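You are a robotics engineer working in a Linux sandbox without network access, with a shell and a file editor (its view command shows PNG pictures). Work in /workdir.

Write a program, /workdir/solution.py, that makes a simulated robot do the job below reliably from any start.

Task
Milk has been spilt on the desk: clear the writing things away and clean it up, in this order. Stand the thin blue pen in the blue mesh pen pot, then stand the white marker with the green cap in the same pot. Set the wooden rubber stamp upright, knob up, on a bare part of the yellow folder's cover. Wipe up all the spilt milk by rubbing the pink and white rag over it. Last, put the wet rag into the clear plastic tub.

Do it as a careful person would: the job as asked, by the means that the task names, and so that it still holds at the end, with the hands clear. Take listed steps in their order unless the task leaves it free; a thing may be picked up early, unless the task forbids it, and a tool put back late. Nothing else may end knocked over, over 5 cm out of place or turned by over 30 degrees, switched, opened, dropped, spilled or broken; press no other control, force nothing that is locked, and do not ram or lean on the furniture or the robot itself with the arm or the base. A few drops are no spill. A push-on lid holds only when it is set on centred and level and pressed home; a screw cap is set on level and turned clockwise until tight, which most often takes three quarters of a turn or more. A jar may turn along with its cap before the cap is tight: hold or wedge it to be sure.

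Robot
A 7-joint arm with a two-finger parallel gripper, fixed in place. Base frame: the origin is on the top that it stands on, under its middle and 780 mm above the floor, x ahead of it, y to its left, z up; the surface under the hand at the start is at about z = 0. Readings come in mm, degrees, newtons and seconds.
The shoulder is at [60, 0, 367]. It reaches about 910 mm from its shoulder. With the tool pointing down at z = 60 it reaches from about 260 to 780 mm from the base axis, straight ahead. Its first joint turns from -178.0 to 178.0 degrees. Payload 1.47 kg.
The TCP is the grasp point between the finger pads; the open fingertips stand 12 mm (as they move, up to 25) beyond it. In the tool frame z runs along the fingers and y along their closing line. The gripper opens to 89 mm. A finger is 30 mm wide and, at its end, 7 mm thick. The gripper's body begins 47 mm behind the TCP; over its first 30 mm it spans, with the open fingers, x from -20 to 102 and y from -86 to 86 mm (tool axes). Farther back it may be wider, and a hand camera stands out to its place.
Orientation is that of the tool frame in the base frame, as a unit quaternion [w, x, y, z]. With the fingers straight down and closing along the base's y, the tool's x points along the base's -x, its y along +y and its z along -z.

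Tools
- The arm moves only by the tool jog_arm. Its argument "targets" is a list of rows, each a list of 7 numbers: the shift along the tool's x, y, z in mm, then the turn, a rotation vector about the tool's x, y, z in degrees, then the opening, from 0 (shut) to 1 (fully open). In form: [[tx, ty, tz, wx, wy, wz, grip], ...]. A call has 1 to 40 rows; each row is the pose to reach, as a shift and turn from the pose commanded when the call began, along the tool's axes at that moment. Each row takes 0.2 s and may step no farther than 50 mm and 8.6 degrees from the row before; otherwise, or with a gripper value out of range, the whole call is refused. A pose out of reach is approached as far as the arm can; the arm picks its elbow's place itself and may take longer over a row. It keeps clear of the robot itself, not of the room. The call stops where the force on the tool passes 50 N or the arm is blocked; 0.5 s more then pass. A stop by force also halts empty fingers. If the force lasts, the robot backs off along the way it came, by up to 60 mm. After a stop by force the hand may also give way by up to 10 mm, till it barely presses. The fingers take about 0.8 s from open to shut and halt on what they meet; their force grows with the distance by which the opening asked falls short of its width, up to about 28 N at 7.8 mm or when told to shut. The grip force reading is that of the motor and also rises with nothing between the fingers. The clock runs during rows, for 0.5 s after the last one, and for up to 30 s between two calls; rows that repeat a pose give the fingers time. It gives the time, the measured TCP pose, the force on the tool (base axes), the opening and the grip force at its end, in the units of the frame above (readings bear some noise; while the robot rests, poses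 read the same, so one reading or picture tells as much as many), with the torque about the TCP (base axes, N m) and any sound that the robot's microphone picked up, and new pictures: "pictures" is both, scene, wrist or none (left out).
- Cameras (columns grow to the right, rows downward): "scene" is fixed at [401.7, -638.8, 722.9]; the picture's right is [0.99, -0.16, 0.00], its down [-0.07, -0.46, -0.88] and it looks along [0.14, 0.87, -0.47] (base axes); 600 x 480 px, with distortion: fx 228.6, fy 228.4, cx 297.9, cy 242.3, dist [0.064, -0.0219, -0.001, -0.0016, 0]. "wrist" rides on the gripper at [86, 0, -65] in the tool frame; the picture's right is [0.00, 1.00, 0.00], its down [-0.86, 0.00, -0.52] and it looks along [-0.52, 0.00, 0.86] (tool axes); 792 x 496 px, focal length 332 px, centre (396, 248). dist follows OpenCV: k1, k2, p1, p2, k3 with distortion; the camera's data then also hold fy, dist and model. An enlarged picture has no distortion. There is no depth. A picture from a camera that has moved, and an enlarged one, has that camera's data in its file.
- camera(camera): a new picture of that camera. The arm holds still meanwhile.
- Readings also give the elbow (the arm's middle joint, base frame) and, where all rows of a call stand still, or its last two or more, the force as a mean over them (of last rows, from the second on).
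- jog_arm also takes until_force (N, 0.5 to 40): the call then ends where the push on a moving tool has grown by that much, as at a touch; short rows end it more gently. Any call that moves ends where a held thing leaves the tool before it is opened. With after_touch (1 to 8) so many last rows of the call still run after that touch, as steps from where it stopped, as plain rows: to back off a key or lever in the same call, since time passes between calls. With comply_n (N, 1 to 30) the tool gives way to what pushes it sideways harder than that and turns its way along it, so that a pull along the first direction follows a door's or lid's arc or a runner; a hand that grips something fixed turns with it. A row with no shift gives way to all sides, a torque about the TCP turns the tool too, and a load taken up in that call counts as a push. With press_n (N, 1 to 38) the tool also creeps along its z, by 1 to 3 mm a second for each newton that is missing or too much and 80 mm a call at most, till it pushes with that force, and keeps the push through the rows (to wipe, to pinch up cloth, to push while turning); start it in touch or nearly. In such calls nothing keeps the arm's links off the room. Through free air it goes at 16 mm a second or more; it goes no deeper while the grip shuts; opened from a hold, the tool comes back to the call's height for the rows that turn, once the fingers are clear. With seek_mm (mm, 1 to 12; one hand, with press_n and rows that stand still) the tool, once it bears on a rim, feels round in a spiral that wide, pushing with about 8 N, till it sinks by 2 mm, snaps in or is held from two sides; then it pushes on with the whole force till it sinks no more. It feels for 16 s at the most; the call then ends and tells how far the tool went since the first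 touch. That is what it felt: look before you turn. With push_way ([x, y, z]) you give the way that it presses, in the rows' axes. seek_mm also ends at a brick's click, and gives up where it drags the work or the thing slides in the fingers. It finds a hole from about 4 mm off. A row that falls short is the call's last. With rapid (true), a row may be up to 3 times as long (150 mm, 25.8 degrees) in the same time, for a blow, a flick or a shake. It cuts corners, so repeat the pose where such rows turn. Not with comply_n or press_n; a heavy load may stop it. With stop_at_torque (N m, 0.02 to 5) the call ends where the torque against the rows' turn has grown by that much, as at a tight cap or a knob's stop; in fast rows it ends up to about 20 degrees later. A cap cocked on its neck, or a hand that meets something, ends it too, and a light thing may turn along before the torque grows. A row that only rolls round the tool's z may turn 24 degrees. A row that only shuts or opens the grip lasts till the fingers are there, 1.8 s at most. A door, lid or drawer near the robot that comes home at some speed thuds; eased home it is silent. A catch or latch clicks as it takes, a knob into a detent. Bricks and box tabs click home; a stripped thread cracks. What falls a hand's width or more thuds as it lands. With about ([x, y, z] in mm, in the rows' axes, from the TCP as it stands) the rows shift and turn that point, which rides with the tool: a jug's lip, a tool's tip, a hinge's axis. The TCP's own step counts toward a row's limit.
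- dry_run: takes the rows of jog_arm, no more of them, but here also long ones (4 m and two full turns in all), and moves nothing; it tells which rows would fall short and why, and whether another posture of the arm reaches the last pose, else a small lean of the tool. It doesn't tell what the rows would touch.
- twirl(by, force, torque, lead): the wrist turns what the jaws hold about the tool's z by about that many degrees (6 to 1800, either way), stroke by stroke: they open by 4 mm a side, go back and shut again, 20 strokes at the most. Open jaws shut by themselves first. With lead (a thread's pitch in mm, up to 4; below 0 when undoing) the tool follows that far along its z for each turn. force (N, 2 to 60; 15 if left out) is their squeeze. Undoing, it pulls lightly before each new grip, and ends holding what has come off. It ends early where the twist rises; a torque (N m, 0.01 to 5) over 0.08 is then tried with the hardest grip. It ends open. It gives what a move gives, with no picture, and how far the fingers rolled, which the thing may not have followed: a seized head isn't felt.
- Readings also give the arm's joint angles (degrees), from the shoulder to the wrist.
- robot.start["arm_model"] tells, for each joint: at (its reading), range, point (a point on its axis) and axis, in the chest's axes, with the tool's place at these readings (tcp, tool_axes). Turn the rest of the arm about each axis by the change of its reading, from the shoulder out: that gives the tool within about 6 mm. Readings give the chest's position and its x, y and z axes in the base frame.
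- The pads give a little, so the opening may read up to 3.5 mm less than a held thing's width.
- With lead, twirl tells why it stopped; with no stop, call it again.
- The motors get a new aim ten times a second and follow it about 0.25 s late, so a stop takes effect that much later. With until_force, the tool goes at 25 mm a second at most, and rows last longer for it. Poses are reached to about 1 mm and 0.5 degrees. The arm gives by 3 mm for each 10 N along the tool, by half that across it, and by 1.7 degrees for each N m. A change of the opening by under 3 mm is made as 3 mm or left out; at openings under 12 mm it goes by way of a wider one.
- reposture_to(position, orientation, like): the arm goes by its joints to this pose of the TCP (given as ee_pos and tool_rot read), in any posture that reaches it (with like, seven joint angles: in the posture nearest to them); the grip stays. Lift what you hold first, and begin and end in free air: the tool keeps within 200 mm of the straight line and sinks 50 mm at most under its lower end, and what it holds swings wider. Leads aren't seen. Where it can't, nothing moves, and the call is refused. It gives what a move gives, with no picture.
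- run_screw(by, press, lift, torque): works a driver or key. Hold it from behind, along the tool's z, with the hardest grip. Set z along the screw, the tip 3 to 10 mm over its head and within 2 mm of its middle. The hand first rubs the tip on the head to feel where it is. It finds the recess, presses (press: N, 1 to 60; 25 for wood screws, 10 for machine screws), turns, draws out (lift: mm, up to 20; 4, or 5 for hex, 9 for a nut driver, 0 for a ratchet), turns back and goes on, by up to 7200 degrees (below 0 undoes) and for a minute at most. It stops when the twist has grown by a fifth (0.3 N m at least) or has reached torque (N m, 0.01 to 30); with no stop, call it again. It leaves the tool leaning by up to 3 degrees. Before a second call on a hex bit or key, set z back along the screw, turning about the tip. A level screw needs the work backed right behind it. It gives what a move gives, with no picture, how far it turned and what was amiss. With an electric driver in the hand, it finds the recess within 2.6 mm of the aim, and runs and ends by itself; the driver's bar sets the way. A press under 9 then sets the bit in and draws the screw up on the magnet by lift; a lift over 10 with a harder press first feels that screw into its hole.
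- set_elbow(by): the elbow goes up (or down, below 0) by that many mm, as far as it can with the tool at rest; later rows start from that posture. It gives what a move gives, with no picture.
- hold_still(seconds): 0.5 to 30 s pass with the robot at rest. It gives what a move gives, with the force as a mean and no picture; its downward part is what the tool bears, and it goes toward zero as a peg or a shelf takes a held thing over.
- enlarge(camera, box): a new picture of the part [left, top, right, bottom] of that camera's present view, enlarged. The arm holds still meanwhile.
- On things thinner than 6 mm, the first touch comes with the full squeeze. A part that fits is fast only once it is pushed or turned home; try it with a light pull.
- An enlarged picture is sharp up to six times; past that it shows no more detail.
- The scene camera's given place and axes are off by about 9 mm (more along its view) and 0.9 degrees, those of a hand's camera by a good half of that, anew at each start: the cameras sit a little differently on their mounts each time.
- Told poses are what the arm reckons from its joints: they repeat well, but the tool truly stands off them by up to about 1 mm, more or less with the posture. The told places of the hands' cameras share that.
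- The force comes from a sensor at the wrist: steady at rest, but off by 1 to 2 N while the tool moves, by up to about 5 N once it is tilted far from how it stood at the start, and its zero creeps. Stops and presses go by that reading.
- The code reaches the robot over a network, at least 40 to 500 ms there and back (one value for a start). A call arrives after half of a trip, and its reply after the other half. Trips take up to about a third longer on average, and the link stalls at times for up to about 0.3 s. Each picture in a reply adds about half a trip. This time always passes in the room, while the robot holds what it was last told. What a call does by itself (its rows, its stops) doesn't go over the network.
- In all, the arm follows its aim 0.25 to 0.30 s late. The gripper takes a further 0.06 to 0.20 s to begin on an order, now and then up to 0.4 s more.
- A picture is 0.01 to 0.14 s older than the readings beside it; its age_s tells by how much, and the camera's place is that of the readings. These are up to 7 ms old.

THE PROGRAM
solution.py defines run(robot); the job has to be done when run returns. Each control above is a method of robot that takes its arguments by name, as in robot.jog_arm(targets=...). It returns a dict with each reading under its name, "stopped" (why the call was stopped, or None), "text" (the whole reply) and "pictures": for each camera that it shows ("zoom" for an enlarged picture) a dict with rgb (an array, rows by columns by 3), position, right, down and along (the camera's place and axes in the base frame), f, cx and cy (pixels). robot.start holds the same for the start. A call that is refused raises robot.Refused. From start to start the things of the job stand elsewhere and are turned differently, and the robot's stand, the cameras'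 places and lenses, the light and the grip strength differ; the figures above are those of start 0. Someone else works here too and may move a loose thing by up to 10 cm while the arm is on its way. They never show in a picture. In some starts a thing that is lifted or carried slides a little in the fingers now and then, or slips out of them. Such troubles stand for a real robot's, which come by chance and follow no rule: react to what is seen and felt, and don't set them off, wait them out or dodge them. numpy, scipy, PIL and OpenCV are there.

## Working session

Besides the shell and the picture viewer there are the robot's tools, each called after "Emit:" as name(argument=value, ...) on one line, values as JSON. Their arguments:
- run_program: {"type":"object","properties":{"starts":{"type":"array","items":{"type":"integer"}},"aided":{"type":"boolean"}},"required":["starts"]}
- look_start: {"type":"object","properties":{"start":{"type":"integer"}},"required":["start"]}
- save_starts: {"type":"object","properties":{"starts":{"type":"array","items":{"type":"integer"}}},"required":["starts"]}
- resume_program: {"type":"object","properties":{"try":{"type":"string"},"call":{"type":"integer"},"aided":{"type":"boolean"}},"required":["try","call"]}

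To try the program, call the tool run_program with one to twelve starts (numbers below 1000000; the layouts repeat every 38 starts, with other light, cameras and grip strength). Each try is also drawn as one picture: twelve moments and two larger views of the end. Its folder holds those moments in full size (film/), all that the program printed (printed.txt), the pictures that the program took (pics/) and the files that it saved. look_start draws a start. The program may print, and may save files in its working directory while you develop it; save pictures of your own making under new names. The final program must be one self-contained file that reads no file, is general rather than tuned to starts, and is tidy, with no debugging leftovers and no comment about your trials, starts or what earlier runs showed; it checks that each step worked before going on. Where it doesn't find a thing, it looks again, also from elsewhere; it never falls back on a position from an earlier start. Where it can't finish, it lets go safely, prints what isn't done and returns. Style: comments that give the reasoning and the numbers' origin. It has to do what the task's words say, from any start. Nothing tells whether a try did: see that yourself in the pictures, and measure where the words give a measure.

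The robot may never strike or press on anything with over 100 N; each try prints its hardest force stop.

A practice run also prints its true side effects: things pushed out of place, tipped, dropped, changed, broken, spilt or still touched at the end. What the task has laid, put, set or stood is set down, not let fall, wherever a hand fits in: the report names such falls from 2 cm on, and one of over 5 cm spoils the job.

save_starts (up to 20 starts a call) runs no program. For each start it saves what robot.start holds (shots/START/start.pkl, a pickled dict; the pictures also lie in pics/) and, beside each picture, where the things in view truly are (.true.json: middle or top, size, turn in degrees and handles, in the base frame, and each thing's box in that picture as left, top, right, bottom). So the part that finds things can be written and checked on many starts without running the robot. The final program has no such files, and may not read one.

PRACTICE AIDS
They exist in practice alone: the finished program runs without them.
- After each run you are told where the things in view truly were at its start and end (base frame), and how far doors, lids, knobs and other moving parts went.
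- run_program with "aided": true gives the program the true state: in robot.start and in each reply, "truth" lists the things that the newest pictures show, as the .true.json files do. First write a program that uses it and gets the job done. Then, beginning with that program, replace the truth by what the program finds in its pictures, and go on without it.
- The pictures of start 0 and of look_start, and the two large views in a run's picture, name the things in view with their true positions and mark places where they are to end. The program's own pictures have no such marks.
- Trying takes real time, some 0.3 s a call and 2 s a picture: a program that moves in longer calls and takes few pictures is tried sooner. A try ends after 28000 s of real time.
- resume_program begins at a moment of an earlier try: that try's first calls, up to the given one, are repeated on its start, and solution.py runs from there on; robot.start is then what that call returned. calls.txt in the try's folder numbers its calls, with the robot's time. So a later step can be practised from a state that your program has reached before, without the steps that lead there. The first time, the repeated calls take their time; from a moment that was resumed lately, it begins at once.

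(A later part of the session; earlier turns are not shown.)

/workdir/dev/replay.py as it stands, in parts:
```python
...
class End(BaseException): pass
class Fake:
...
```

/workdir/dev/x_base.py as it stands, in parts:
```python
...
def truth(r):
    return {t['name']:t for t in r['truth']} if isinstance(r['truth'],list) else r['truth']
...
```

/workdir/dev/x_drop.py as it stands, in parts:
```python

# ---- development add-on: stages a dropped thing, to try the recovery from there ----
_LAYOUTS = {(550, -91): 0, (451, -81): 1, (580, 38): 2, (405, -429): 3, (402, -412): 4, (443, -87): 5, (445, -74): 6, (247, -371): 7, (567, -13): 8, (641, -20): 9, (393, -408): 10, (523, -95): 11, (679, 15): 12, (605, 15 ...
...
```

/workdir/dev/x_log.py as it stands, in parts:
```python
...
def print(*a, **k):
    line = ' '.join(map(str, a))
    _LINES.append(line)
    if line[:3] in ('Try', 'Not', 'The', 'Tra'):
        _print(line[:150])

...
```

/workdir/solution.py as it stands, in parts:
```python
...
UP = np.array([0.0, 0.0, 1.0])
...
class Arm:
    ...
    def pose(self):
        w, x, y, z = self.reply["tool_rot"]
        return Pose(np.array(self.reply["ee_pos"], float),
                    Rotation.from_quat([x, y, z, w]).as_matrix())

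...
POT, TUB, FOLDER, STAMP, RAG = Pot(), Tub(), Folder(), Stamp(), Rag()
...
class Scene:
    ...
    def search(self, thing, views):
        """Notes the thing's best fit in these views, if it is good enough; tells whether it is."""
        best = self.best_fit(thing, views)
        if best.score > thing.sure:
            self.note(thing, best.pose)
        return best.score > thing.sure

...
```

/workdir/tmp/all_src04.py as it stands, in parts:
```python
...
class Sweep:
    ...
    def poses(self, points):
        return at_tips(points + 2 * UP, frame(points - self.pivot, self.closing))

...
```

```bash
cd /workdir && cat src/p5_scene.py; cat dev/t_lying.py; cat dev/t_tight.py
```

```text
# ----------------------------------------------------------------------------------
# What is known of the desk
# ----------------------------------------------------------------------------------

def onto(plane, points):
    """The points, moved up or down into the x-y plane of a pose."""
    return points - UP * dot(points - plane.pos, plane.rot[:, 2]) / plane.rot[2, 2]


def yellow_area(views, plane):
    """The points of the plane that the largest yellow patch covers."""
    chart = Chart(np.array([400.0, 0.0, 0.0]), 900, 4.0)
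    points = onto(plane, chart.points)
    yellows = patches(overlay(views, "yellow", points) > 0.5)
    return points[yellows[0]] if yellows else np.zeros((0, 3))


def folder_outline(views, plane):
    """The folder's pose in a plane, from the oblong round its yellow; None unless it all shows."""
    points = yellow_area(views, plane)
    if len(points) < 500:
        return None
    middle, sides, angle = cv2.minAreaRect(points[:, :2].astype(np.float32))
    if np.any(np.abs(np.sort(sides)[::-1] / 2 - FOLDER.half) > 20):
        return None
    centre, along = onto(plane, at_height(middle, 0)), heading(angle + 90 * (sides[0] < sides[1]))
    return Pose(centre, frame(plane.rot[:, 2], np.cross(UP, along * np.sign(along @ centre))))


def cover_plane(views, folder):
    """The plane in which all views show the yellow's outline at the same place."""
    grid = np.stack(combinations(range(-190, 191, 3), range(-140, 141, 3), 0), -1)
    points = folder.pos + grid @ folder.rot.T
    yellows = [blur(view.colour("yellow"), 1.5) for view in views]
    seen = np.array([view.sample(blur(view.clear, 4), points) > 0.99 for view in views])

    def plane(terms):
        return Pose(at_height(folder.pos, terms[0]), frame([*terms[1:] / 100, 1], folder.rot[:, 1]))

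    def discord(terms):
        shown = seen * [v.sample(y, onto(plane(terms), points)) for v, y in zip(views, yellows)]
        return (seen * (shown - shown.sum(0) / np.maximum(seen.sum(0), 1)) ** 2).sum()

    simplex = [folder.pos[2], 0, 0] + np.vstack([np.zeros(3), 8 * np.eye(3)])
    return plane(optimize.minimize(discord, simplex[0], method="Nelder-Mead", options={
        "initial_simplex": simplex, "xatol": 0.2, "fatol": 1.0}).x)


def colour_cast(views, folder):
    """The (red, yellow) of the white paper on the folder, where it isn't overexposed."""
    grid = np.stack(combinations(*[range(-110, 111, 6)] * 2, 0), -1)
    points, samples = folder.pos + grid @ folder.rot.T, []
    for view in views:
        logs = view.sample(view.logs, points)[view.sample(view.clear, points) > 0.99]
        samples.append(logs[(length(logs[:, :2]) < 0.25) & (logs[:, 2] > 4) & (logs[:, 2] < 5.45)])
    samples = np.vstack(samples)
    return np.median(samples[:, :2], 0) if len(samples) > 30 else np.zeros(2)


class Scene:
    """The latest pose of each rigid thing, and the areas that paper, rag and milk cover."""

    def __init__(self, folder):
        self.poses = {FOLDER: folder}
        self.room = Pose(level(folder.pos), turn(UP, bearing(folder.rot[:, 0])))
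        self.chart = Chart(self.in_room(-80, -200), 560, 2.5)
        self.survey, self.lost = [], []      # the latest survey's views, and what they didn't show
        self.earlier = {}                    # the fixed camera's views of each thing where it is
        self.barred = []                     # tool poses that the hand has failed to get to
        self.bare = self.top = self.rag = self.milk = self.wettable = None
        # Behind the folders stand a computer and a screen, 300 mm high. On the robot's side
        # of them lie plugs and leads up to 62 mm high, on the other side a keyboard.
        self.fixtures = STAND + [
            block(self.in_room(-100, 400), self.room.rot, np.array([700, 305, 330])),
            block(self.in_room(-440, -10), self.room.rot, np.array([255, 150, 62])),
            block(self.in_room(290, 50), self.room.rot, np.array([105, 75, 32]))]
        local = (self.chart.points - self.room.pos) @ self.room.rot
        self.in_range = (np.abs(local[..., :2] - [-100, -210]) < [460, 340]).all(-1) \
            & (gap(self.fixtures, self.chart.points[..., None, :] + 20 * UP, 0) > 0)

    def in_room(self, x, y, z=0.0):
        """A point given from the folder's middle, along its long side and across."""
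        return self.room.pos + self.room.rot @ [x, y, z]

    def solids(self, *without):
        return self.fixtures + [thing.solid(pose) for thing, pose in self.poses.items()
                                if thing not in without]

    def on_cover(self, points):
        return onto(self.poses[FOLDER], points)

    def inside_cover(self, points):
        folder = self.poses[FOLDER]
        local = (self.on_cover(points) - folder.pos) @ folder.rot[:, :2]
        return -outside(np.abs(local) - FOLDER.half)

    def bare_room(self, points):
        """How far the points lie from the paper and from the cover's edge."""
        return lookup(self.bare, self.chart.cell(points))

    def free_spots(self, wet):
        """Places all over the desk, and how far each lies from its edge, the wet and all things."""
        room = self.chart.depth(self.top if wet is None else self.top & ~wet)[::6, ::6]
        spots = self.chart.points[::6, ::6][room > 0]
        return spots, np.minimum(room[room > 0], gap(self.solids(), spots[:, None] + 10 * UP, 0))

    def ground(self, thing):
        """The height of what a thing lies on."""
        spheres = carried(self.poses[thing], thing.spheres)
        return max((spheres[:, 2] - spheres[:, 3]).min(), 0.0)

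    def in_pot(self, stick):
        """Whether the stick's foot is on the pot's floor and its head stands out of the mouth."""
        if not isinstance(stick, Stick) or stick not in self.poses or POT not in self.poses:
            return False
        (foot, head), pot = stick.ends(self.poses[stick]), self.poses[POT].pos
        if foot[2] > 25 or head[2] < POT.height:
            return False
        at_rim = foot + (head - foot) * (POT.height - foot[2]) / (head[2] - foot[2])
        return max(length(level(foot - pot)), length(level(at_rim - pot))) < POT.radius + 4

    def on_bare_cover(self, stamp):
        """Whether the stamp stands upright with all its sole on the yellow."""
        pose, signs = self.poses[stamp], np.stack(combinations([-1, 1], [-1, 1], 0), -1)
        corners = pose.pos + signs * stamp.half @ pose.rot.T
        return pose.rot[2, 2] > 0.95 and (self.bare_room(corners) > 0).all()

    # Finding. One view tells only how a thing has slid about; several tell its height too.

    def prepare(self, thing, views):
        for view in views:
            if thing is STAMP and "raised wood" not in view.maps:
                view.mark_raised_wood(self.survey)

    def best_fit(self, thing, views):
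        return max(self.fits(thing, views), key=lambda each: each.score, default=Fit(None, 0.0))

    def search(self, thing, views):
        """Notes the thing's best fit in these views, if it is good enough; tells whether it is."""
        best = self.best_fit(thing, views)
        if best.score > thing.sure:
            self.note(thing, best.pose)
        return best.score > thing.sure

    def has_moved(self, thing, close, fixed):
        """Whether the hand's views miss a thing, or the fixed camera's show it changed.

        Shadows and glare change up to a quarter of its contrast, a shift by 6 mm over 0.4 of it.
        """
        if thing is FOLDER:
            return self.cover_has_moved(close + fixed)
        if self.in_pot(thing):
            return False
        pose, earlier = pick(self.poses[thing], None), self.earlier.get(thing, [])
        self.prepare(thing, close + fixed + earlier)
        if earlier and any(change_since(thing, pose, view, earlier) > 0.35 for view in fixed):
            return True
        return any(score(thing, pose, [view]) < 0.25 * thing.sure
                   for view in close if share_in_view(thing, pose, view) > 0.8)

    def follow_pot(self, views, fixed):
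        """Finds the pot again at a glance; no other thing shows clearly enough for that."""
        self.earlier[POT] = fixed
        return self.search(POT, views)

    def note(self, thing, pose):
        """What stands in the pot moves with it."""
        if thing is POT:
            for stick in filter(self.in_pot, (PEN, MARKER)):
                self.poses[stick] = shifted(self.poses[stick], pose.pos - self.poses[POT].pos)
        self.poses[thing] = pose

    def seeds(self, thing, views, colour, height, size, count):
        """Likely places of a coloured part. Between surveys, things move by 100 mm at most."""
        allowed = self.chart.grown(self.top, 15) & self.in_range
        if thing in self.poses and views is not self.survey:
            allowed = allowed & (length(level(self.chart.points - self.poses[thing].pos)) < 180)
        values = np.zeros(allowed.shape, np.float32)
        values[allowed] = overlay(views, colour, self.chart.points[allowed] + height * UP)
        return peaks(self.chart, values, size, count) + height * UP

    def fits(self, thing, views):
        """The best fit for each way in which the thing may rest."""
        starts = [pick(self.poses[thing], None)] if thing in self.poses else []
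        if thing is POT:
            starts.append(spread(self.seeds(POT, views, "blue", 0, 70, 5), np.eye(3)[None]))
        elif thing is TUB:
            starts.append(spread(self.seeds(TUB, views, "lilac", 0, 110, 4), yaws(15, 180)))
        elif thing is STAMP:
            starts += self.stamp_starts(views)
        else:
            starts.append(spread(self.seeds(thing, views, thing.colour, thing.radius, 20, 25),
                                 yaws(10) @ turn([0, 1, 0], 90.0), thing.coloured))
        fits = [fit(thing, poses, views, SLIDING) for poses in starts if len(poses.pos)]
        if isinstance(thing, Stick) and not any(each.score > 0.7 for each in fits):
            if len(views) > 1:      # with more freedom, a fit has to score clearly better
                fits += [Fit(pose, value - 0.06) for pose, value in self.propped_fits(thing, views)]
            if len(views) > 2 and POT in self.poses:
                fits.append(fit_in_pot(thing, self.poses[POT], views))
        return fits

    def stamp_starts(self, views):
        """Upright or on its side, on the desk or on the cover."""
        self.prepare(STAMP, views)
        folder, starts = self.poses[FOLDER], []
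        lying = yaws(15) @ turn([1, 0, 0], 90.0)
        for rots, height in ((yaws(30, 180), STAMP.knob), (lying, STAMP.radius)):
            knobs = self.seeds(STAMP, views, "raised wood", height, 28, 12)
            starts.append(spread(knobs[self.inside_cover(knobs) < 0], rots, STAMP.knob))
            knobs = self.seeds(STAMP, views, "raised wood", height + folder.pos[2], 28, 12)
            knobs = self.on_cover(knobs[self.inside_cover(knobs) > 0]) + height * UP
            starts.append(spread(knobs, folder.rot @ rots, STAMP.knob))
        return starts

    def propped_fits(self, stick, views):
        """A fit for a stick that lies on top of something, if there is one."""
        points = np.vstack([self.seeds(stick, views, stick.colour, z, 20, 10) for z in (20, 40)])
        pitches = turn([0, 1, 0], np.array([70.0, 90.0, 110.0]))
        starts = spread(points, (yaws(15)[:, None] @ pitches).reshape(-1, 3, 3), stick.coloured)
        fits = [fit(stick, starts, views, FLOATING, 2)] if len(points) else []
        return [each for each in fits if stick.ends(each.pose)[0][2] > -6]

    def map_cover(self, views):
        """Fits the cover's slope, and maps how much bare room there is round each spot of it."""
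        found = folder_outline(views, cover_plane(views, self.poses[FOLDER]))
        if found is None:
            raise Trouble("the yellow folder can't be made out")
        self.poses[FOLDER] = found
        yellow = overlay(views, "yellow", self.on_cover(self.chart.points)) > 0.5
        self.bare = self.chart.depth(self.chart.closed(yellow, 5)).astype(np.float32)

    def cover_has_moved(self, views):
        """Whether the yellow is gone from a fifth of where it lay bare; low views can't tell."""
        views = [view for view in views if view.place[2] > 250]
        points = self.on_cover(self.chart.points[self.bare > 5])
        seen = sum(view.sample(view.clear, points) for view in views) > 0.99
        return np.mean(seen & (overlay(views, "yellow", points) < 0.3)) > 0.2

    def map_top(self, views):
        """The desk's top is where all views show its cloth; the overhang shows in only a few."""
        chart = self.chart
        seen = sum(view.sample(view.clear, chart.points) for view in views) > 1.5
        cloth = (overlay(views, "cloth", chart.points) > 0.85) & seen & self.in_range
        self.top = chart.hull(chart.opened(cloth, 20) | (self.inside_cover(chart.points) > -20))

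    def map_milk(self, views):
        """The spill is a smooth white patch with desk cloth all round it."""
        chart = self.chart
        white = overlay(views, "white", chart.points) > 0.5
        cloth = (overlay(views, "cloth", chart.points) > 0.5) & self.in_range
        smooth = overlay(views, "smooth", chart.points) > 0.5
        # Opening by 14 mm removes the marker's barrel and the flat parts of the rag.
        for core in patches(chart.opened(white & smooth, 14)):
            patch = chart.grown(core, 25) & white
            around = chart.grown(patch, 18) & ~chart.grown(patch, 6)
            if (cloth & (self.inside_cover(chart.points) < 0))[around].mean() > 0.6:
                self.milk = patch
                # Milk may be pushed onto the cloth round it; what is pale there now is no milk.
                self.wettable = chart.grown(patch, 70) & chart.grown(self.top, -5) \
                    & chart.closed(cloth | patch, 12)
                return

    def in_sight(self, eye, points):
        """Whether nothing stands between the points on the desk and the eye."""
        rays = points[:, None] + unit(eye - points)[:, None] * np.arange(0.0, 280, 6)[:, None]
        return gap(self.solids(), rays, 0) > 4

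    def milk_seen(self, views):
        """The milk that the views agree on; the wet cloth's glare shows in one view at a time."""
        points, milk = self.chart.points[self.wettable], np.zeros_like(self.wettable)
        seen = [view.sample(view.clear, points) * self.in_sight(view.place, points)
                for view in views]
        milky = [view.sample(view.colour("milky"), points) for view in views]
        milk[self.wettable] = np.multiply(seen, milky).sum(0) / np.maximum(np.sum(seen, 0), 1) > 0.6
        return self.chart.opened(milk, 2.5)

    def rag_area(self, views, height):
        """The pink and white patch with the most pink, as it shows at a height; or None."""
        chart = self.chart
        points = chart.points + height * UP
        pink = overlay(views, "pink", points) * self.in_range
        white = overlay(views, "ivory", points) * (chart.grown(pink > 0.25, 45) & self.top)
        if self.milk is not None:
            white[chart.grown(self.milk, 4)] = 0
        whole = chart.opened(chart.closed(pink + white > 0.4, 7), 8)
        rag = max(patches(whole), key=lambda patch: pink[patch].sum(), default=whole)
        return rag if chart.area(pink * rag) > 150 else None

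    def map_rag(self, views):
        self.rag = self.rag_area(views, 10)      # about the height of its folds

    def rag_has_moved(self, views):
        """Whether the desk's cloth now shows where the rag lay."""
        return overlay(views, "cloth", self.chart.points[self.rag] + 10 * UP).mean() > 0.4

    def rag_in_tub(self, views):
        """Whether the rag shows in the tub, and neither beside it nor over its rim."""
        beyond = TUB.beyond_rim(self.poses[TUB], self.chart.points) > 6
        areas = [rag for rag in (self.rag_area(views, z) for z in (15, 45)) if rag is not None]
        return bool(areas) and all(self.chart.area(rag & beyond) < 250 for rag in areas)
# raw scores of the upright and the lying stamp, in replays of logged runs (each with its own sources)
import sys,os; sys.path.insert(0,'/workdir/dev')
from replay import *
os.chdir('/workdir/tmp')
run=sys.argv[1]; text=open(f'/workdir/runs/{run}/solution.py').read()
short='x_short' if '_short' in text else ''
text=text.split('# ---- development add-on')[0]
G={'print':lambda *a,**k:None}; exec(compile(text,'s','exec'),G)
R=Fake(run); S=G['Scene']; old=S.fits; STAMP=G['STAMP']; count=[0]
def fits(self,thing,views):
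    out=old(self,thing,views)
    if thing is STAMP:
        t=R.truth.get('rubber stamp'); c=np.array(t['centre']) if t else np.zeros(3)
        def best(lying):
            f=[(v+0.1*lying,p) for p,v in out if (p.rot[2,2]<.5)==lying]
            if not f: return '-'
            v,p=max(f,key=lambda e:e[0]); return f"{v:.2f} e{np.linalg.norm(p.pos+39*p.rot[:,2]-c):3.0f}"
        print(run,R.n,f'{len(views)}v z{c[2]:.0f} up',best(False),'lying',best(True),flush=True)
        count[0]+=1
        if count[0]>=int(sys.argv[2]): raise End()
    return out
S.fits=fits
try:
    if short:
        j=G['Job'](R); j.persist(j.stand_pen), j.persist(j.stand_marker, 4), j.persist(j.set_stamp)
    else: G['run'](R)
except End: pass
# grips for a stick in a tight spot (scenes.pkl of a run)
import sys; sys.path.insert(0,'dev')
from t_plan import *
BY={t.name:t for t in (PEN,MARKER,POT,TUB,STAMP,FOLDER)}
def load(run,k):
    d=pickle.load(open(f'runs/{run}/scenes.pkl','rb'))[k]
    S=Scene(Pose(*d['room'])); S.poses={BY[n]:Pose(*p) for n,p in d['poses'].items()}
    S.top,S.milk,S.bare,S.rag=d['top'],d['milk'],d['bare'],d['rag']
    J=Job(FakeRobot); J.eyes.scene=S; J.arm.reply=dict(J.arm.reply,**{'joint angles':d['joints']})
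    return J,S,BY[d['thing']]
if __name__=='__main__':
    J,S,th=load('031_start5014',0)
    for place in range(-56,57,8):
        th.holds=[(place or 1,0)]
        out=[]
        for m in (22,13,8):
            c=grips(S,th,18+m); P=plans(S,c,HOVER,J.arm.joints)
            out.append(f"{np.isfinite(c.cost).sum():4d} {P[0].cost if P else np.inf:5.1f}")
        print(place,out)
```

```bash
cd /workdir && cat dev/replay.py; cat dev/t_plan.py | head -60; grep -n "fit stamp\|Trying\|== " runs/036_start304/log.txt | cut -c1-150 | head -70
```

```text
# replays a logged run against given sources; hooks may be added by the caller
import glob,pickle,sys,cv2,numpy as np
def load(src='/workdir/src'):
    G={}
    text=''.join(open(f).read() for f in sorted(glob.glob(src+'/p*.py')))
    name='/workdir/tmp/all_%s.py'%src.strip('/').split('/')[-1]; open(name,'w').write(text)
    exec(compile(text,name,'exec'),G); return G
class End(BaseException): pass
class Fake:
    class Refused(Exception): pass
    def __init__(s,prefix):
        s.L=pickle.load(open(sorted(glob.glob(f'/workdir/runs/{prefix}'))[-1]+'/log.pkl','rb')); s.i=0; s.n=0; s.truth={}
        s.start=s.dec(s.L[0][2])
    def dec(s,r):
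        r=dict(r); r['pictures']={k:dict(p,rgb=cv2.imdecode(p['rgb'],1)) for k,p in r['pictures'].items()}
        for t in r.get('truth') or []: s.truth[t['name']]=t
        return r
    def __getattr__(s,name):
        def call(**kw):
            s.i+=1
            if s.i>=len(s.L) or s.L[s.i][0]!=name: raise End(f'diverged at {s.i} {name}')
            r=s.L[s.i][2]
            if isinstance(r,str): raise s.Refused(r)
            s.n+=1
            return s.dec(r)
        return call
# plan grips and put-downs on all 38 layouts from the truth
import sys; sys.path.insert(0,'dev')
from lib import *
import json
def layout(i):
    T={}
    for f in glob.glob(f'shots/{i}/**/*.true.json',recursive=True):
        d=json.load(open(f))
        for t in (d if isinstance(d,list) else d.get('things',d)): T[t['name']]=t
    return T
def scene_of(T):
    f=T['yellow folder']; F=Pose(np.array(f['centre'])+[1,3,2.],turn(UP,f['yaw'])@turn([1,0,0],6.)); S=Scene(F)
    lie=lambda t,o:Pose(np.array(t['centre'],float),turn(UP,t['yaw']+o)@turn([0,1,0],90.))
    up=lambda t,o:Pose(level(t['centre']),turn(UP,t['yaw']+o))
    S.poses.update({PEN:lie(T['pen'],0),MARKER:lie(T['marker pen'],180),POT:up(T['pen pot'],0),TUB:up(T['clear tub'],90),STAMP:up(T['rubber stamp'],0)})
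    loc=(S.chart.points-S.room.pos)@S.room.rot
    S.bare=S.chart.depth((np.abs(loc[...,:2]-[103,0])<[72,122]).all(-1)).astype(np.float32)
    D=turn(UP,f['yaw']-6); S.milk=length(S.chart.points-level(f['centre'])-D@[217,-325,0])<62
    S.rag=(np.abs((S.chart.points-level(f['centre'])-D@[264,-151,0])@D)[...,:2]<72).all(-1)
    S.top=S.in_range&(((S.chart.points-level(f['centre']))@D)[...,1]>-483)&(((S.chart.points-level(f['centre']))@D)[...,0]<345)
    return S
class FakeRobot:
    camera=lambda camera:{'pictures':{'scene':None}}
    start={'joint angles':[0,-10,0,90,0,60,0],'gripper_width':88.8}
if __name__=='__main__':
  for i in map(int,sys.argv[1:]) if len(sys.argv)>1 else range(38):
    T=layout(i)
    try: S=scene_of(T)
    except KeyError as e: print(i,'missing',e); continue
    J=Job(FakeRobot); J.eyes.scene=S; J.eyes.fixed=pickle.load(open(f'shots/{i}/start.pkl','rb'))['pictures']['scene']; line=f'{i:2d} '; t0=time.time()
    for th,dest in ((PEN,into_pot),(MARKER,into_pot),(STAMP,onto_cover)):
        try: p,o=J.choose_grip(th,dest)
        except Trouble as e: line+=f'{th.name} FAIL | '; continue
        grip=compose(invert(p.pose),S.poses.pop(th)); O=plans(S,dest(S,th,grip,2*th.radius+20),th.rise,p.joints,90); e=J.eyes.in_plain_view(O,th.rise); blk=f'b{J.eyes.blocking(O[0],th.rise):.1f}>{J.eyes.blocking(e,th.rise):.1f}'
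        S.poses[th]=compose(e.pose,grip); R=p.pose.rot
        line+=f"{th.name[:3]} c{p.cost:.1f}+{e.cost:.1f}{'U' if R[2,0]>0 else 'D'} dq{np.abs(e.joints-p.joints).max():.0f} {blk}| "
    if os.environ.get('SHORT'): print(line,flush=True); pickle.dump({t.name:p for t,p in S.poses.items()},open(f'tmp/poses{i}.pkl','wb')); continue
    r=plans(S,pinches(S,70),HOVER,J.arm.joints); t=plans(S,into_tub(S,RAG,None,40),190,J.arm.joints)
    line+=f"rag c{r[0].cost:.1f} t{angle_between(r[0].pose.rot[:,2],-UP):.0f} " if r else 'rag FAIL '
    line+=f"tub c{t[0].cost:.1f} " if t else 'tub FAIL '
    print(line,f'{time.time()-t0:.0f}s',flush=True)
2:== survey 
27:      fit stamp 6v 0.71 at [404.4 -74.3  39. ] z[0.0, 0.0, 1.0] err [-1.6 -1.3 -0. ] 1.4s
29:== take stamp 
30:== choose_grip stamp 
51:== put  folder
62:Trying again: STAGED stamp over tub
63:== recover 
68:== survey 
88:      fit stamp 6v 0.48 at [476.3  40.   15.5] z[-0.9, -0.43, 0.0] err [-0.7 -1.  -4.5] 1.5s
95:      fit stamp 3v 0.49 at [475.1  40.2  15.5] z[-0.91, -0.42, 0.0] err [-1.9 -0.8 -4.5] 0.7s
96:      fit stamp 9v 0.48 at [476.3  40.   15.5] z[-0.9, -0.43, 0.0] err [-0.7 -1.  -4.5] 1.4s
103:      fit stamp 3v 0.50 at [477.2  41.4  15.5] z[-0.91, -0.42, 0.0] err [ 0.2  0.4 -4.5] 0.8s
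105:Trying again: the stamp is nowhere to be seen
106:== recover 
108:== survey 
128:      fit stamp 6v 0.44 at [477.1  39.2  15.5] z[-0.9, -0.44, 0.0] err [ 0.1 -1.8 -4.5] 1.4s
135:      fit stamp 3v 0.47 at [476.2  40.2  15.5] z[-0.89, -0.46, 0.0] err [-0.8 -0.8 -4.5] 0.7s
136:      fit stamp 9v 0.44 at [476.9  39.5  15.5] z[-0.9, -0.44, 0.0] err [-0.1 -1.5 -4.5] 1.0s
143:      fit stamp 3v 0.54 at [477.4  41.4  15.5] z[-0.91, -0.42, 0.0] err [ 0.4  0.4 -4.5] 0.8s
145:== take stamp 
146:== choose_grip stamp 
147:Trying again: the stamp can't be reached
148:== recover 
152:== survey 
172:      fit stamp 6v 0.49 at [476.3  39.8  15.5] z[-0.91, -0.42, 0.0] err [-0.7 -1.2 -4.5] 1.4s
179:      fit stamp 3v 0.48 at [475.3  40.4  15.5] z[-0.91, -0.42, 0.0] err [-1.7 -0.6 -4.5] 0.7s
180:      fit stamp 9v 0.48 at [476.2  40.   15.5] z[-0.9, -0.43, 0.0] err [-0.8 -1.  -4.5] 1.4s
187:      fit stamp 3v 0.49 at [476.2  41.   15.5] z[-0.9, -0.43, 0.0] err [-0.8  0.  -4.5] 0.7s
189:Trying again: the stamp is nowhere to be seen
190:== recover 
192:== survey 
212:      fit stamp 6v 0.45 at [476.9  39.   15.5] z[-0.9, -0.44, 0.0] err [-0.1 -2.  -4.5] 1.5s
219:      fit stamp 3v 0.45 at [475.1  40.8  15.5] z[-0.91, -0.41, 0.0] err [-1.9 -0.2 -4.5] 0.7s
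220:      fit stamp 9v 0.44 at [476.8  39.7  15.5] z[-0.9, -0.44, 0.0] err [-0.2 -1.3 -4.5] 1.4s
227:      fit stamp 3v 0.48 at [477.5  42.   15.5] z[-0.91, -0.41, 0.0] err [ 0.5  1.  -4.5] 0.8s
229:Trying again: the stamp is nowhere to be seen
230:== recover 
232:== survey 
253:      fit stamp 6v 0.50 at [476.9  40.3  15.5] z[-0.91, -0.41, 0.0] err [-0.1 -0.7 -4.5] 1.3s
260:      fit stamp 3v 0.52 at [477.5  40.2  15.5] z[-0.9, -0.43, 0.0] err [ 0.5 -0.8 -4.5] 0.8s
262:== take stamp 
263:== choose_grip stamp 
264:Trying again: the stamp can't be reached
265:== recover 
269:== survey 
289:      fit stamp 6v 0.48 at [476.4  40.2  15.5] z[-0.9, -0.43, 0.0] err [-0.6 -0.8 -4.5] 1.5s
296:      fit stamp 3v 0.49 at [476.4  40.7  15.5] z[-0.9, -0.43, 0.0] err [-0.6 -0.3 -4.5] 0.7s
297:      fit stamp 9v 0.49 at [476.4  40.3  15.5] z[-0.9, -0.43, 0.0] err [-0.6 -0.7 -4.5] 1.5s
304:      fit stamp 3v 0.51 at [476.8  41.5  15.5] z[-0.91, -0.42, 0.0] err [-0.2  0.5 -4.5] 0.7s
306:== take stamp 
307:== choose_grip stamp 
308:Trying again: the stamp can't be reached
309:== recover 
311:== survey 
331:      fit stamp 6v 0.48 at [476.3  40.   15.5] z[-0.9, -0.43, 0.0] err [-0.7 -1.  -4.5] 1.5s
338:      fit stamp 3v 0.50 at [475.2  40.6  15.5] z[-0.91, -0.41, 0.0] err [-1.8 -0.4 -4.5] 0.7s
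339:      fit stamp 9v 0.49 at [476.3  40.1  15.5] z[-0.9, -0.43, 0.0] err [-0.7 -0.9 -4.5] 1.4s
346:      fit stamp 3v 0.50 at [476.6  40.5  15.5] z[-0.9, -0.43, 0.0] err [-0.4 -0.5 -4.5] 0.8s
348:== take stamp 
349:== choose_grip stamp 
350:Trying again: the stamp can't be reached
351:== recover 
```

```bash
cd /workdir && cat src/p7_eyes.py; cat src/p2_arm.py
```

```text
# ----------------------------------------------------------------------------------
# Looking
# ----------------------------------------------------------------------------------

# Eye, target and the picture's top for a survey, from the robot's base along the folder's
# sides. Together they show each part of the desk from three sides or more.
SURVEY = [((560, 130, 560), (600, 170, 0), 20), ((690, 70, 430), (760, 70, 0), 0),
          ((585, -170, 400), (600, -60, 0), 90), ((540, 60, 400), (510, 10, 0), 0),
          ((480, -130, 400), (330, -35, 0), 0), ((460, 60, 390), (250, -5, 0), 0)]


class Eyes:
    """Takes pictures with both cameras, and keeps the scene up to date by them."""

    def __init__(self, robot, arm):
        self.robot, self.arm = robot, arm
        self.fixed = robot.camera(camera="scene")["pictures"]["scene"]
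        self.errors = dict.fromkeys(("wrist", "scene"), (np.zeros(6), np.zeros(2)))
        self.calibrated = set()
        self.scene = None
        self.misses = 0      # how many surveys in a row have failed to show everything

    def solids(self):
        if self.scene is None:      # until the desk is known, stay above the screen's height
            return STAND + [lambda p: p[..., 2] - 310]
        return self.scene.solids()

    def view(self, picture, camera):
        arm, tool, load = self.arm, self.arm.pose, []
        robot = finger_outlines(tool, arm.width)
        if camera == "scene":
            robot += arm_outlines(tool, arm.joints)
        if arm.limp:      # once it is bunched up, it also stands out along the fingers
            tips = tool.pos + fingertip(0) * tool.rot[:, 2]
            load = [tips + np.vstack([RAG.hull, -RAG.hull @ tool.rot.T])]
        elif len(arm.load):
            load = [outline_round(carried(tool, arm.load) + [0, 0, 0, 3])]
        view = View(picture, robot, load)
        view.correct(*self.errors[camera])
        return view

    def snap(self):
        return self.view(self.robot.camera(camera="wrist")["pictures"]["wrist"], "wrist")

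    def watch(self, point, width):
        """The fixed camera's enlarged view of so many mm round a point, or of the nearest part."""
        whole = View(self.fixed)
        local = (point - whole.place) @ whole.axes
        slope = local[:2] / max(local[2], 150)
        distortion = 1 + self.fixed["dist"][0] * min(slope @ slope, 1)
        middle = whole.middle + whole.focal * slope * distortion
        size = np.array(whole.rgb.shape[1::-1], float)
        half = size / 2 * np.clip(whole.focal * width / max(local[2], 150) / size[0], 1 / 6, 0.9)
        middle = np.clip(middle, half + 1, size - half - 1)
        box = np.round([*(middle - half), *(middle + half)]).astype(int).tolist()
        return self.view(self.robot.enlarge(camera="scene", box=box)["pictures"]["zoom"], "scene")

    def watched(self, point, width=460):
        """A list with that view, provided that the fixed camera has been set right."""
        return [self.watch(point, width)] if "scene" in self.calibrated else []

    def blocking(self, plan, rise):
        """How far (0 to 1) the arm hides what is under the hand from the fixed camera."""
        sight = [rod(np.array(self.fixed["position"]), plan.pose.pos * [1, 1, 0.4], 0)]
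        tool, links = forward([plan.joints])
        return np.mean([ramp(min(gap(sight, links - drop, LINK_RADII),
                                 gap_at(sight, shifted(tool, -drop), BODY_SPHERES)), 35, -15)
                        for drop in (0, rise * UP)])

    def in_plain_view(self, options, rise):
        """The best of the plans, counting it against them if they block the fixed camera."""
        return min(options[:300], key=lambda plan: plan.cost + 4 * self.blocking(plan, rise))

    def look(self, poses, cost):
        """A list with the view from the best of these poses; empty if none can be reached."""
        arm, solids = self.arm, self.solids()
        cost = cost + tightness(arm.clearance(poses, solids), 40, 15)
        for option in rank(cost, [poses], solids, arm.joints)[:3]:
            if arm.travel(option.joints, solids):
                return [self.snap()]
        return []

    def look_from(self, eye, target, top):
        """Looks from about there; the eye may give way outward or upward, the picture may turn."""
        out, up, roll = combinations([0, 50], [0, 50], [0, -15, 15, -30, 30, -60, 60])
        eyes = eye + np.outer(out, unit(level(eye))) + np.outer(up, UP)
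        return self.look(viewpoints(eyes, target, heading(top + roll)),
                         (out + up) / 30 + (roll / 17) ** 2)

    def look_at(self, target, count=3, distance=290):
        """Steep, close views of a point, from places at least 120 mm apart."""
        azimuth, tilt, top = combinations(np.arange(0.0, 360, 30), [10.0, 22.0, 34.0],
                                          np.arange(0.0, 360, 30))
        eyes = target - distance * leaning(azimuth, tilt)
        poses, cost, views = viewpoints(eyes, target, heading(top)), ((tilt - 20) / 16) ** 2, []
        for _ in range(count):
            views += self.look(poses, cost)
            for view in views[-1:]:
                cost = np.where(length(eyes - view.place) < 120, np.inf, cost)
        return views

    def look_for_milk(self):
        """Where milk shows in views from three sides.

        The hand points beside and below the spill, so that neither fingers nor rag hide it.
        """
        scene, views = self.scene, []
        points = scene.chart.points[scene.chart.grown(scene.milk, 25)][::25]
        target = points.mean(0)
        azimuth, tilt, past = combinations(np.arange(0.0, 360, 15), [34.0, 42.0], [60, -60])
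        eyes = target - 410 * leaning(azimuth, tilt)
        poses = viewpoints(eyes, eyes + leaning(azimuth + past, tilt - 15), heading(azimuth + past))
        hidden = ~np.array([scene.in_sight(eye, points) for eye in eyes])
        cost = 15 * hidden.mean(1)
        for _ in range(2):
            views += self.look(poses, cost)
            for view in views[-1:]:
                cost = cost + 30 * (hidden & ~scene.in_sight(view.place, points)).mean(1)
                cost[length(eyes - view.place) < 130] = np.inf
        return scene.milk_seen(views + self.watched(target, 400))

    def find_folder(self):
        """Looks ahead, then to either side, from high up, until the whole folder has been seen."""
        here, plane = self.arm.pose, Pose(25 * UP, np.eye(3))      # the cover's mean height
        self.arm.go(Pose(at_height(here.pos, max(here.pos[2], 450)), here.rot))
        for azimuth in (0.0, 50.0, -50.0):
            out = heading(azimuth)
            views = self.look_from(480 * out + 620 * UP, 540 * out, azimuth)
            yellow = yellow_area(views, plane) if views else []
            if len(yellow) > 200 and folder_outline(views, plane) is None:
                toward = bearing(yellow.mean(0))
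                views += self.look_from(470 * heading(toward - 15) + 600 * UP,
                                        600 * heading(toward), toward)
            folder = folder_outline(views, plane) if views else None
            if folder is not None:
                return folder
        raise Trouble("the yellow folder is nowhere to be seen")

    def survey(self, held):
        """Looks the whole desk over and finds everything on it anew.

        After each survey that has missed something, all the viewpoints shift another way.
        """
        self.scene = scene = self.scene or Scene(self.find_folder())
        axes, views, fixed = scene.room.rot, [], []
        shift = 60 * heading(110.0 * self.misses) * (self.misses > 0)
        self.misses += 1      # until the end shows otherwise
        for number, (eye, target, top) in enumerate(SURVEY):
            views += self.look_from(axes @ (eye + shift), axes @ target, bearing(axes[:, 0]) + top)
            if number % 2:
                fixed.append(self.watch(axes @ [540, 20, 0], 800))
        if len(views) < 3:
            raise Trouble("the desk can't be looked over")
        self.calibrate(views, fixed, Chart(axes @ [520, 0, 0], 480, 1.5))
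        scene.survey = views
        stamped = STAMP in scene.poses and scene.inside_cover(scene.poses[STAMP].pos) > 0
        if not stamped or scene.cover_has_moved(views):      # the stamp would hide part of it
            scene.map_cover(views)
        if scene.milk is None:
            scene.map_top(views)
            scene.map_milk(views)
        if held is not RAG:
            scene.map_rag(views)
        scene.lost = [thing for thing in RIGID if thing is not held and not self.locate(thing)]
        scene.earlier = {thing: fixed for thing in RIGID if thing is not held}
        if not scene.lost and scene.milk is not None and scene.rag is not None:
            self.misses = 0

    def calibrate(self, views, fixed, chart):
        """The wrist camera is set right by its own views, the fixed one by the wrist camera's."""
        if "wrist" not in self.calibrated:
            mount, agreeing = calibrate(views, itertools.combinations(views, 2), chart, [5, 0.5])
            cast = colour_cast(views, self.scene.poses[FOLDER])
            self.set_right("wrist", views, mount, cast, agreeing)
        if "scene" not in self.calibrated:
            pairs = list(itertools.product(fixed, views))
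            for _ in range(2):      # it starts far off, and finds more matches the second time
                mount, agreeing = calibrate(fixed, pairs, chart, [10, 0.9])
            spots = chart.points[::8, ::8].reshape(-1, 3)
            cloth = spots[overlay(views, "cloth", spots) > 0.9]
            self.set_right("scene", fixed, mount, cast_between(fixed, views, cloth), agreeing)

    def set_right(self, camera, views, mount, cast, agreeing):
        self.errors[camera] = mount, cast
        for view in views:
            view.correct(mount, cast)
        if agreeing > 100:      # good views give several hundred
            self.calibrated.add(camera)

    def locate(self, thing):
        """Seeks a thing in the survey, and from close by if its fit is weak; tells if it is found.

        One that isn't found may only be hidden, so its earlier place is still kept clear.
        """
        scene = self.scene
        earlier = scene.poses.get(thing)
        if scene.in_pot(thing):      # it stays there unless it shows elsewhere; another may hide it
            if scene.search(thing, scene.survey) and scene.in_pot(thing):
                scene.note(thing, earlier)      # from so far off, its lean is easily misjudged
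            return True
        for _ in range(2):
            best = scene.best_fit(thing, scene.survey)
            if best.pose is None:
                break
            scene.note(thing, best.pose)
            if best.score > thing.sure + 0.1:
                return True
            closer = self.look_at(at_height(best.pose.pos, 30))
            scene.survey += closer
            if closer and scene.search(thing, closer):
                return True
            if earlier is None:
                del scene.poses[thing]
            else:
                scene.note(thing, earlier)
        return False


# ----------------------------------------------------------------------------------
# Moving the arm
# ----------------------------------------------------------------------------------

# The robot's own stand, measured in wrist pictures: a raised plate on a round foot,
# the arm's column, and a pole behind it.
STAND = [block(np.array([0.0, 53.0, 82.0]), np.eye(3), np.array([135.0, 176.0, 16.0])),
         drum(np.zeros(3), 115, 70), drum(SHOULDER, 64, 112), drum(SHOULDER, 55, 300),
         drum(np.array([-104.0, 179.0]), 35, 1200)]
NO_LOAD = np.zeros((0, 4))
GIVE = 0.3      # mm for each newton, as stated for the arm


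class Arm:
    """The robot's tools, spoken to in base-frame poses and in millimetres of opening."""

    def __init__(self, robot):
        self.robot = robot
        self.reply = robot.start
        self.opening = FULL_OPENING      # as last asked
        self.load = NO_LOAD              # spheres round the held thing, in tool axes
        self.limp = False                # whether they hang straight down instead
        self.idle_force = 0.0            # what the sensor last read upward in free air

    @property
    def pose(self):
        w, x, y, z = self.reply["tool_rot"]
        return Pose(np.array(self.reply["ee_pos"], float),
                    Rotation.from_quat([x, y, z, w]).as_matrix())

    @property
    def joints(self):
        return np.array(self.reply["joint angles"], float)

    @property
    def width(self):
        return self.reply["gripper_width"]

    def waypoints(self, path, step, step_angle=7.0):
        """Poses along straight lines from here through the path, at most a step apart."""
        legs = []
        for a, b in zip([self.pose, *path], path):
            angle = math.degrees(Rotation.from_matrix(a.rot.T @ b.rot).magnitude())
            count = max(1, math.ceil(max(length(b.pos - a.pos) / step, angle / step_angle)))
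            legs.append(between(a, b, np.arange(1, count + 1) / count))
        return Pose(*map(np.concatenate, zip(*legs)))

    def rows(self, origin, poses):
        local = compose(invert(origin), poses)
        return np.column_stack([local.pos, Rotation.from_matrix(local.rot).as_rotvec(degrees=True),
                                np.full(len(local.pos), self.opening / FULL_OPENING)]).tolist()

    def follow(self, *path, speed=170, **options):
        """Moves through the poses; tells whether nothing stopped it. A row lasts 0.2 s."""
        origin, poses = self.pose, self.waypoints(path, 0.2 * speed)
        for begin in range(0, len(poses.pos), 40):
            part = pick(poses, slice(begin, begin + 40))
            self.reply = self.robot.jog_arm(targets=self.rows(origin, part), **options)
            if self.reply["stopped"]:
                return False
            origin = pick(part, -1)
        return True

    def go(self, *path, **options):
        """Like follow, where the last pose has to be reached."""
        if not self.follow(*path, **options):
            raise Trouble("the arm was stopped: " + self.reply["stopped"])
        if length(self.pose.pos - path[-1].pos) > 10:
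            raise Trouble("the arm fell short of its aim")

    def allows(self, path):
        """Whether the robot itself finds nothing against going through the poses."""
        rows = self.rows(self.pose, self.waypoints(path, 100, 30))
        return "would fall short" not in self.robot.dry_run(targets=rows)

    def way_up(self, rise):
        """Straight up; but beside its stand the robot rises only while it also moves outward."""
        ways = [[shifted(self.pose, aside + z * UP) for z in (min(rise, 50), rise)]
                for aside in np.outer([0, 15, 30], unit(level(self.pose.pos)))]
        return next(filter(self.allows, ways), ways[0])

    def can_follow(self, path, solids, room):
        """Whether the arm gets through the poses, keeping its links so far from everything."""
        poses = self.waypoints(path, 25)
        clearance = link_gap(solids, tracked(self.joints, poses), poses)
        return clearance.min() >= room and self.allows(path)

    def touch_down(self, pose, beyond):
        """Sinks to the pose, or a little beyond, until the fingers bear on something.

        The last millimetres go at 5 mm/s, since a stop takes effect 0.25 s late. Then the tool
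        rises again by as much as it has been bent. Returns how far above the pose it ends.
        """
        self.idle_force = self.rest()[2]
        if self.follow(shifted(pose, 4 * UP), speed=25, until_force=5):
            self.follow(shifted(pose, -beyond * UP), speed=5, until_force=3.5)
        push = self.rest()[2] - self.idle_force
        if push > 2:
            self.follow(shifted(self.pose, GIVE * (push - 0.5) * UP))
        return self.pose.pos[2] - pose.pos[2]

    def set_down(self, pose):
        """Lowers the load until it is borne; tells whether that is within 12 mm of the pose.

        The folders rest on a keyboard, whose keys begin to give at under 1 N. So little shows
        only at rest, where readings scatter by 0.12 N; the last stretch is therefore made in
        half millimetres, each ending in rows that stand still.
        """
        if not self.follow(shifted(pose, 12 * UP), speed=25, until_force=5):
            return False
        free = [self.rest(1.0)[2]]
        while self.pose.pos[2] > pose.pos[2] - 12 and len(free) < 60:
            step = self.rows(self.pose, pick(shifted(self.pose, -0.5 * UP), None))
            self.reply = self.robot.jog_arm(targets=4 * step)
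            force, limit = self.reply["ft_force"][2], np.median(free) + 0.35
            if self.reply["stopped"] or (force > limit and self.rest(1.0)[2] > limit):
                return True
            free.append(force)
        return False

    def wipe(self, poses, solids):
        """Slides the tips through the poses at their present height, pressing down with 6 N."""
        for begin in range(0, len(poses.pos), 18):
            part, here = pick(poses, slice(begin, begin + 18)), self.pose
            heights = here.pos[2] - tip_drop(here.rot, 0.0) + tip_drop(part.rot, 0.0)
            path = [Pose(at_height(pos, z), rot) for pos, rot, z in zip(*part, heights)]
            if not self.can_follow(path, solids, 3):
                raise Trouble("the arm would come too near to something while wiping")
            if not self.follow(*path, speed=125, press_n=max(6 + self.idle_force, 1.0),
                               push_way=(-UP @ here.rot).tolist()):
                raise Trouble("the arm was stopped: " + self.reply["stopped"])

    def set_jaws(self, opening):
        self.opening = min(opening, FULL_OPENING)
        self.reply = self.robot.jog_arm(targets=[[0] * 6 + [self.opening / FULL_OPENING]])

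    def rest(self, seconds=0.5):
        """Waits, and gives the mean force on the tool."""
        self.reply = self.robot.hold_still(seconds=seconds)
        return np.array(self.reply["ft_force"], float)

    def clearance(self, poses, solids):
        """For each pose, the least distance of the hand and its load from solids and desk."""
        solids = solids + [desk]
        clearance = gap_at(solids, poses, np.vstack([finger_spheres(self.width), BODY_SPHERES]))
        if len(self.load):
            riding = Pose(poses.pos, np.eye(3)) if self.limp else poses
            clearance = np.minimum(clearance, gap_at(solids, riding, self.load))
        return clearance

    def way_gap(self, postures, solids):
        """The least clearance of arm, hand and load as the joints go through the postures."""
        poses, links = forward(np.vstack([np.linspace(a, b, 16)
                                          for a, b in zip(postures, postures[1:])]))
        return min(*self.clearance(poses, solids), *gap(solids + [desk], links, LINK_RADII))

    def travel(self, goal, solids):
        """Goes to a posture by the joints; tells whether there was a way.

        Where need be, the shoulder lifts the hand over things, or the upper arm leans forward,
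        away from the pole, while the elbow lifts the hand.
        """
        start, ways = self.joints, [[self.joints, goal]]
        for size, (shoulder, elbow) in itertools.product((8, 16, 26, 38), ((-1, 0), (1, -1.3))):
            detour = size * np.array([0, shoulder, 0, elbow, 0, 0, 0])
            ways += [[start, start + share * (goal - start) + detour, goal]
                     for share in (0.5, 0.25, 0.75)]
            ways += [[start, start + detour, goal + detour, goal]]
        enough = min(30, self.way_gap([start, start], solids), self.way_gap([goal, goal], solids))
        best, best_gap = None, min(enough, 4) - 2
        for way in ways:
            clearance = self.way_gap(way, solids)
            if clearance > best_gap + (0 if best is None else 4):
                best, best_gap = way, clearance
            if best_gap > enough - 4:
                break
        return best is not None and all(self.take_posture(joints, solids) for joints in best[1:])

    def take_posture(self, joints, solids):
        """Turns all joints evenly. If the robot refuses, its tool is led along the same curve."""
        path = list(map(Pose, *forward(np.linspace(self.joints, joints, 13)[1:])[0]))
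        x, y, z, w = Rotation.from_matrix(path[-1].rot).as_quat().tolist()
        try:
            self.reply = self.robot.reposture_to(position=path[-1].pos.tolist(),
                                                 orientation=[w, x, y, z], like=joints.tolist())
        except self.robot.Refused:
            if not self.can_follow(path, solids, 10):
                return False
            self.follow(*path)
        if self.reply["stopped"]:
            raise Trouble("the arm was stopped: " + self.reply["stopped"])
        return True

    def come_over(self, plan, rise, height, solids):
        """Goes straight over a plan's pose: up at `height` if it can, else at least by `rise`."""
        above = between(shifted(plan.pose, rise * UP),
                        Pose(at_height(plan.pose.pos, height), plan.pose.rot), np.linspace(0, 1, 6))
        postures = tracked(plan.joints, above)
        room = np.minimum(link_gap(solids, postures, above), self.clearance(above, solids))
        free = postures[np.minimum.accumulate(room) > 0]
        if len(free) and self.travel(free[-1], solids) and self.can_follow([plan.pose], solids, 0):
            return True
        return self.travel(plan.joints, solids)

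    def carry(self, plan, rise, solids):
        """Takes the load to `rise` over a plan's pose on straight lines, which stay over the desk.

        It goes no higher than it must to pass everything by 18 mm. Where the arm can't follow
        such lines and then come down, it goes by the joints. Tells whether there was a way.
        """
        start, goal = self.pose, shifted(plan.pose, rise * UP)
        enough = min(18, self.clearance(start, solids), self.clearance(goal, solids)) - 2
        for height in max(start.pos[2], goal.pos[2]) + np.arange(0, 160, 25):
            path = [Pose(at_height(end.pos, height), end.rot) for end in (start, goal)] + [goal]
            if self.clearance(self.waypoints(path, 12), solids).min() >= enough \
                    and self.can_follow(path + [plan.pose], solids, 15):
                self.go(*path)
                return True
        return self.travel(plan.joints, solids) and self.can_follow([plan.pose], solids, 0)
```

```bash
cd /workdir && cat > dev/t_intub.py <<'E'
# the stamp lying in the tub: scores at several floor heights, and the scene at the grip
import sys,os; sys.path.insert(0,'/workdir/dev')
from replay import *
os.chdir('/workdir/tmp')
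run=sys.argv[1]; text=open(f'/workdir/runs/{run}/solution.py').read()
parts=text.split('# ---- development add-on')
import re
stages=re.search(r'_STAGES = .*',text).group(0)
G={'print':lambda *a,**k:None}; exec(compile(parts[0],'s','exec'),G)
G['_run']=G['run']; exec(stages,G)
exec(compile('#'+[p for p in parts if 'stages a dropped' in p][0].replace(stages,''),'d','exec'),G)
R=Fake(run); S=G['Scene']; old=S.fits; STAMP=G['STAMP']; Pose=G['Pose']; UP=G['UP']
def fits(self,thing,views):
    out=old(self,thing,views)
    if thing is STAMP:
        p,v=max(out,key=lambda e:e[1])
        alt=[G['fit'](STAMP,G['pick'](G['shifted'](p,z*UP),None),views,G['SLIDING']).score for z in (0,2,4,6)]
        fl=G['fit'](STAMP,G['pick'](p,None),views,G['FLOATING'])
        others=sorted([round(e[1],2) for e in out])
        print(R.n,len(views),f'{v:.2f}',np.round(alt,2),'floating',round(fl.score,2),np.round(fl.pose.pos+39*fl.pose.rot[:,2],1),np.round(fl.pose.rot[:,2],2),others,flush=True)
    return out
S.fits=fits
J=G['Job']; oldc=J.choose_grip; dump=[]
def cg(self,thing,dest):
    s=self.scene
    dump.append(dict(room=tuple(s.poses[G['FOLDER']]),poses={t.name:tuple(p) for t,p in s.poses.items()},top=s.top,milk=s.milk,bare=s.bare,rag=s.rag,joints=self.arm.joints,thing=thing.name))
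    pickle.dump(dump,open(f'/workdir/runs/{run}/scenes.pkl','wb'))
    if len(dump)>=3: raise End()
    return oldc(self,thing,dest)
J.choose_grip=cg
try: G['_run'](R)
except End as e: print('end',e)
print(R.truth['rubber stamp']); print(R.truth['clear tub'])
E
python dev/t_intub.py 036_start304
```

```text
19 6 0.71 [0.71 0.69 0.66 0.59] floating 0.72 [405.1 -74.1  37.8] [-0.04 -0.01  1.  ] [np.float64(0.25), np.float64(0.29), np.float64(0.51), np.float64(0.71)]Traceback (most recent call last):
  File "/workdir/dev/t_intub.py", line 31, in <module>
    try: G['_run'](R)
         ~~~~~~~~~^^^
  File "d", line 36, in _staged
  File "s", line 2329, in persist
  File "s", line 2212, in set_stamp
  File "s", line 2195, in place
  File "s", line 2183, in put
  File "d", line 14, in _dropping
NameError: name '_centre' is not defined
```

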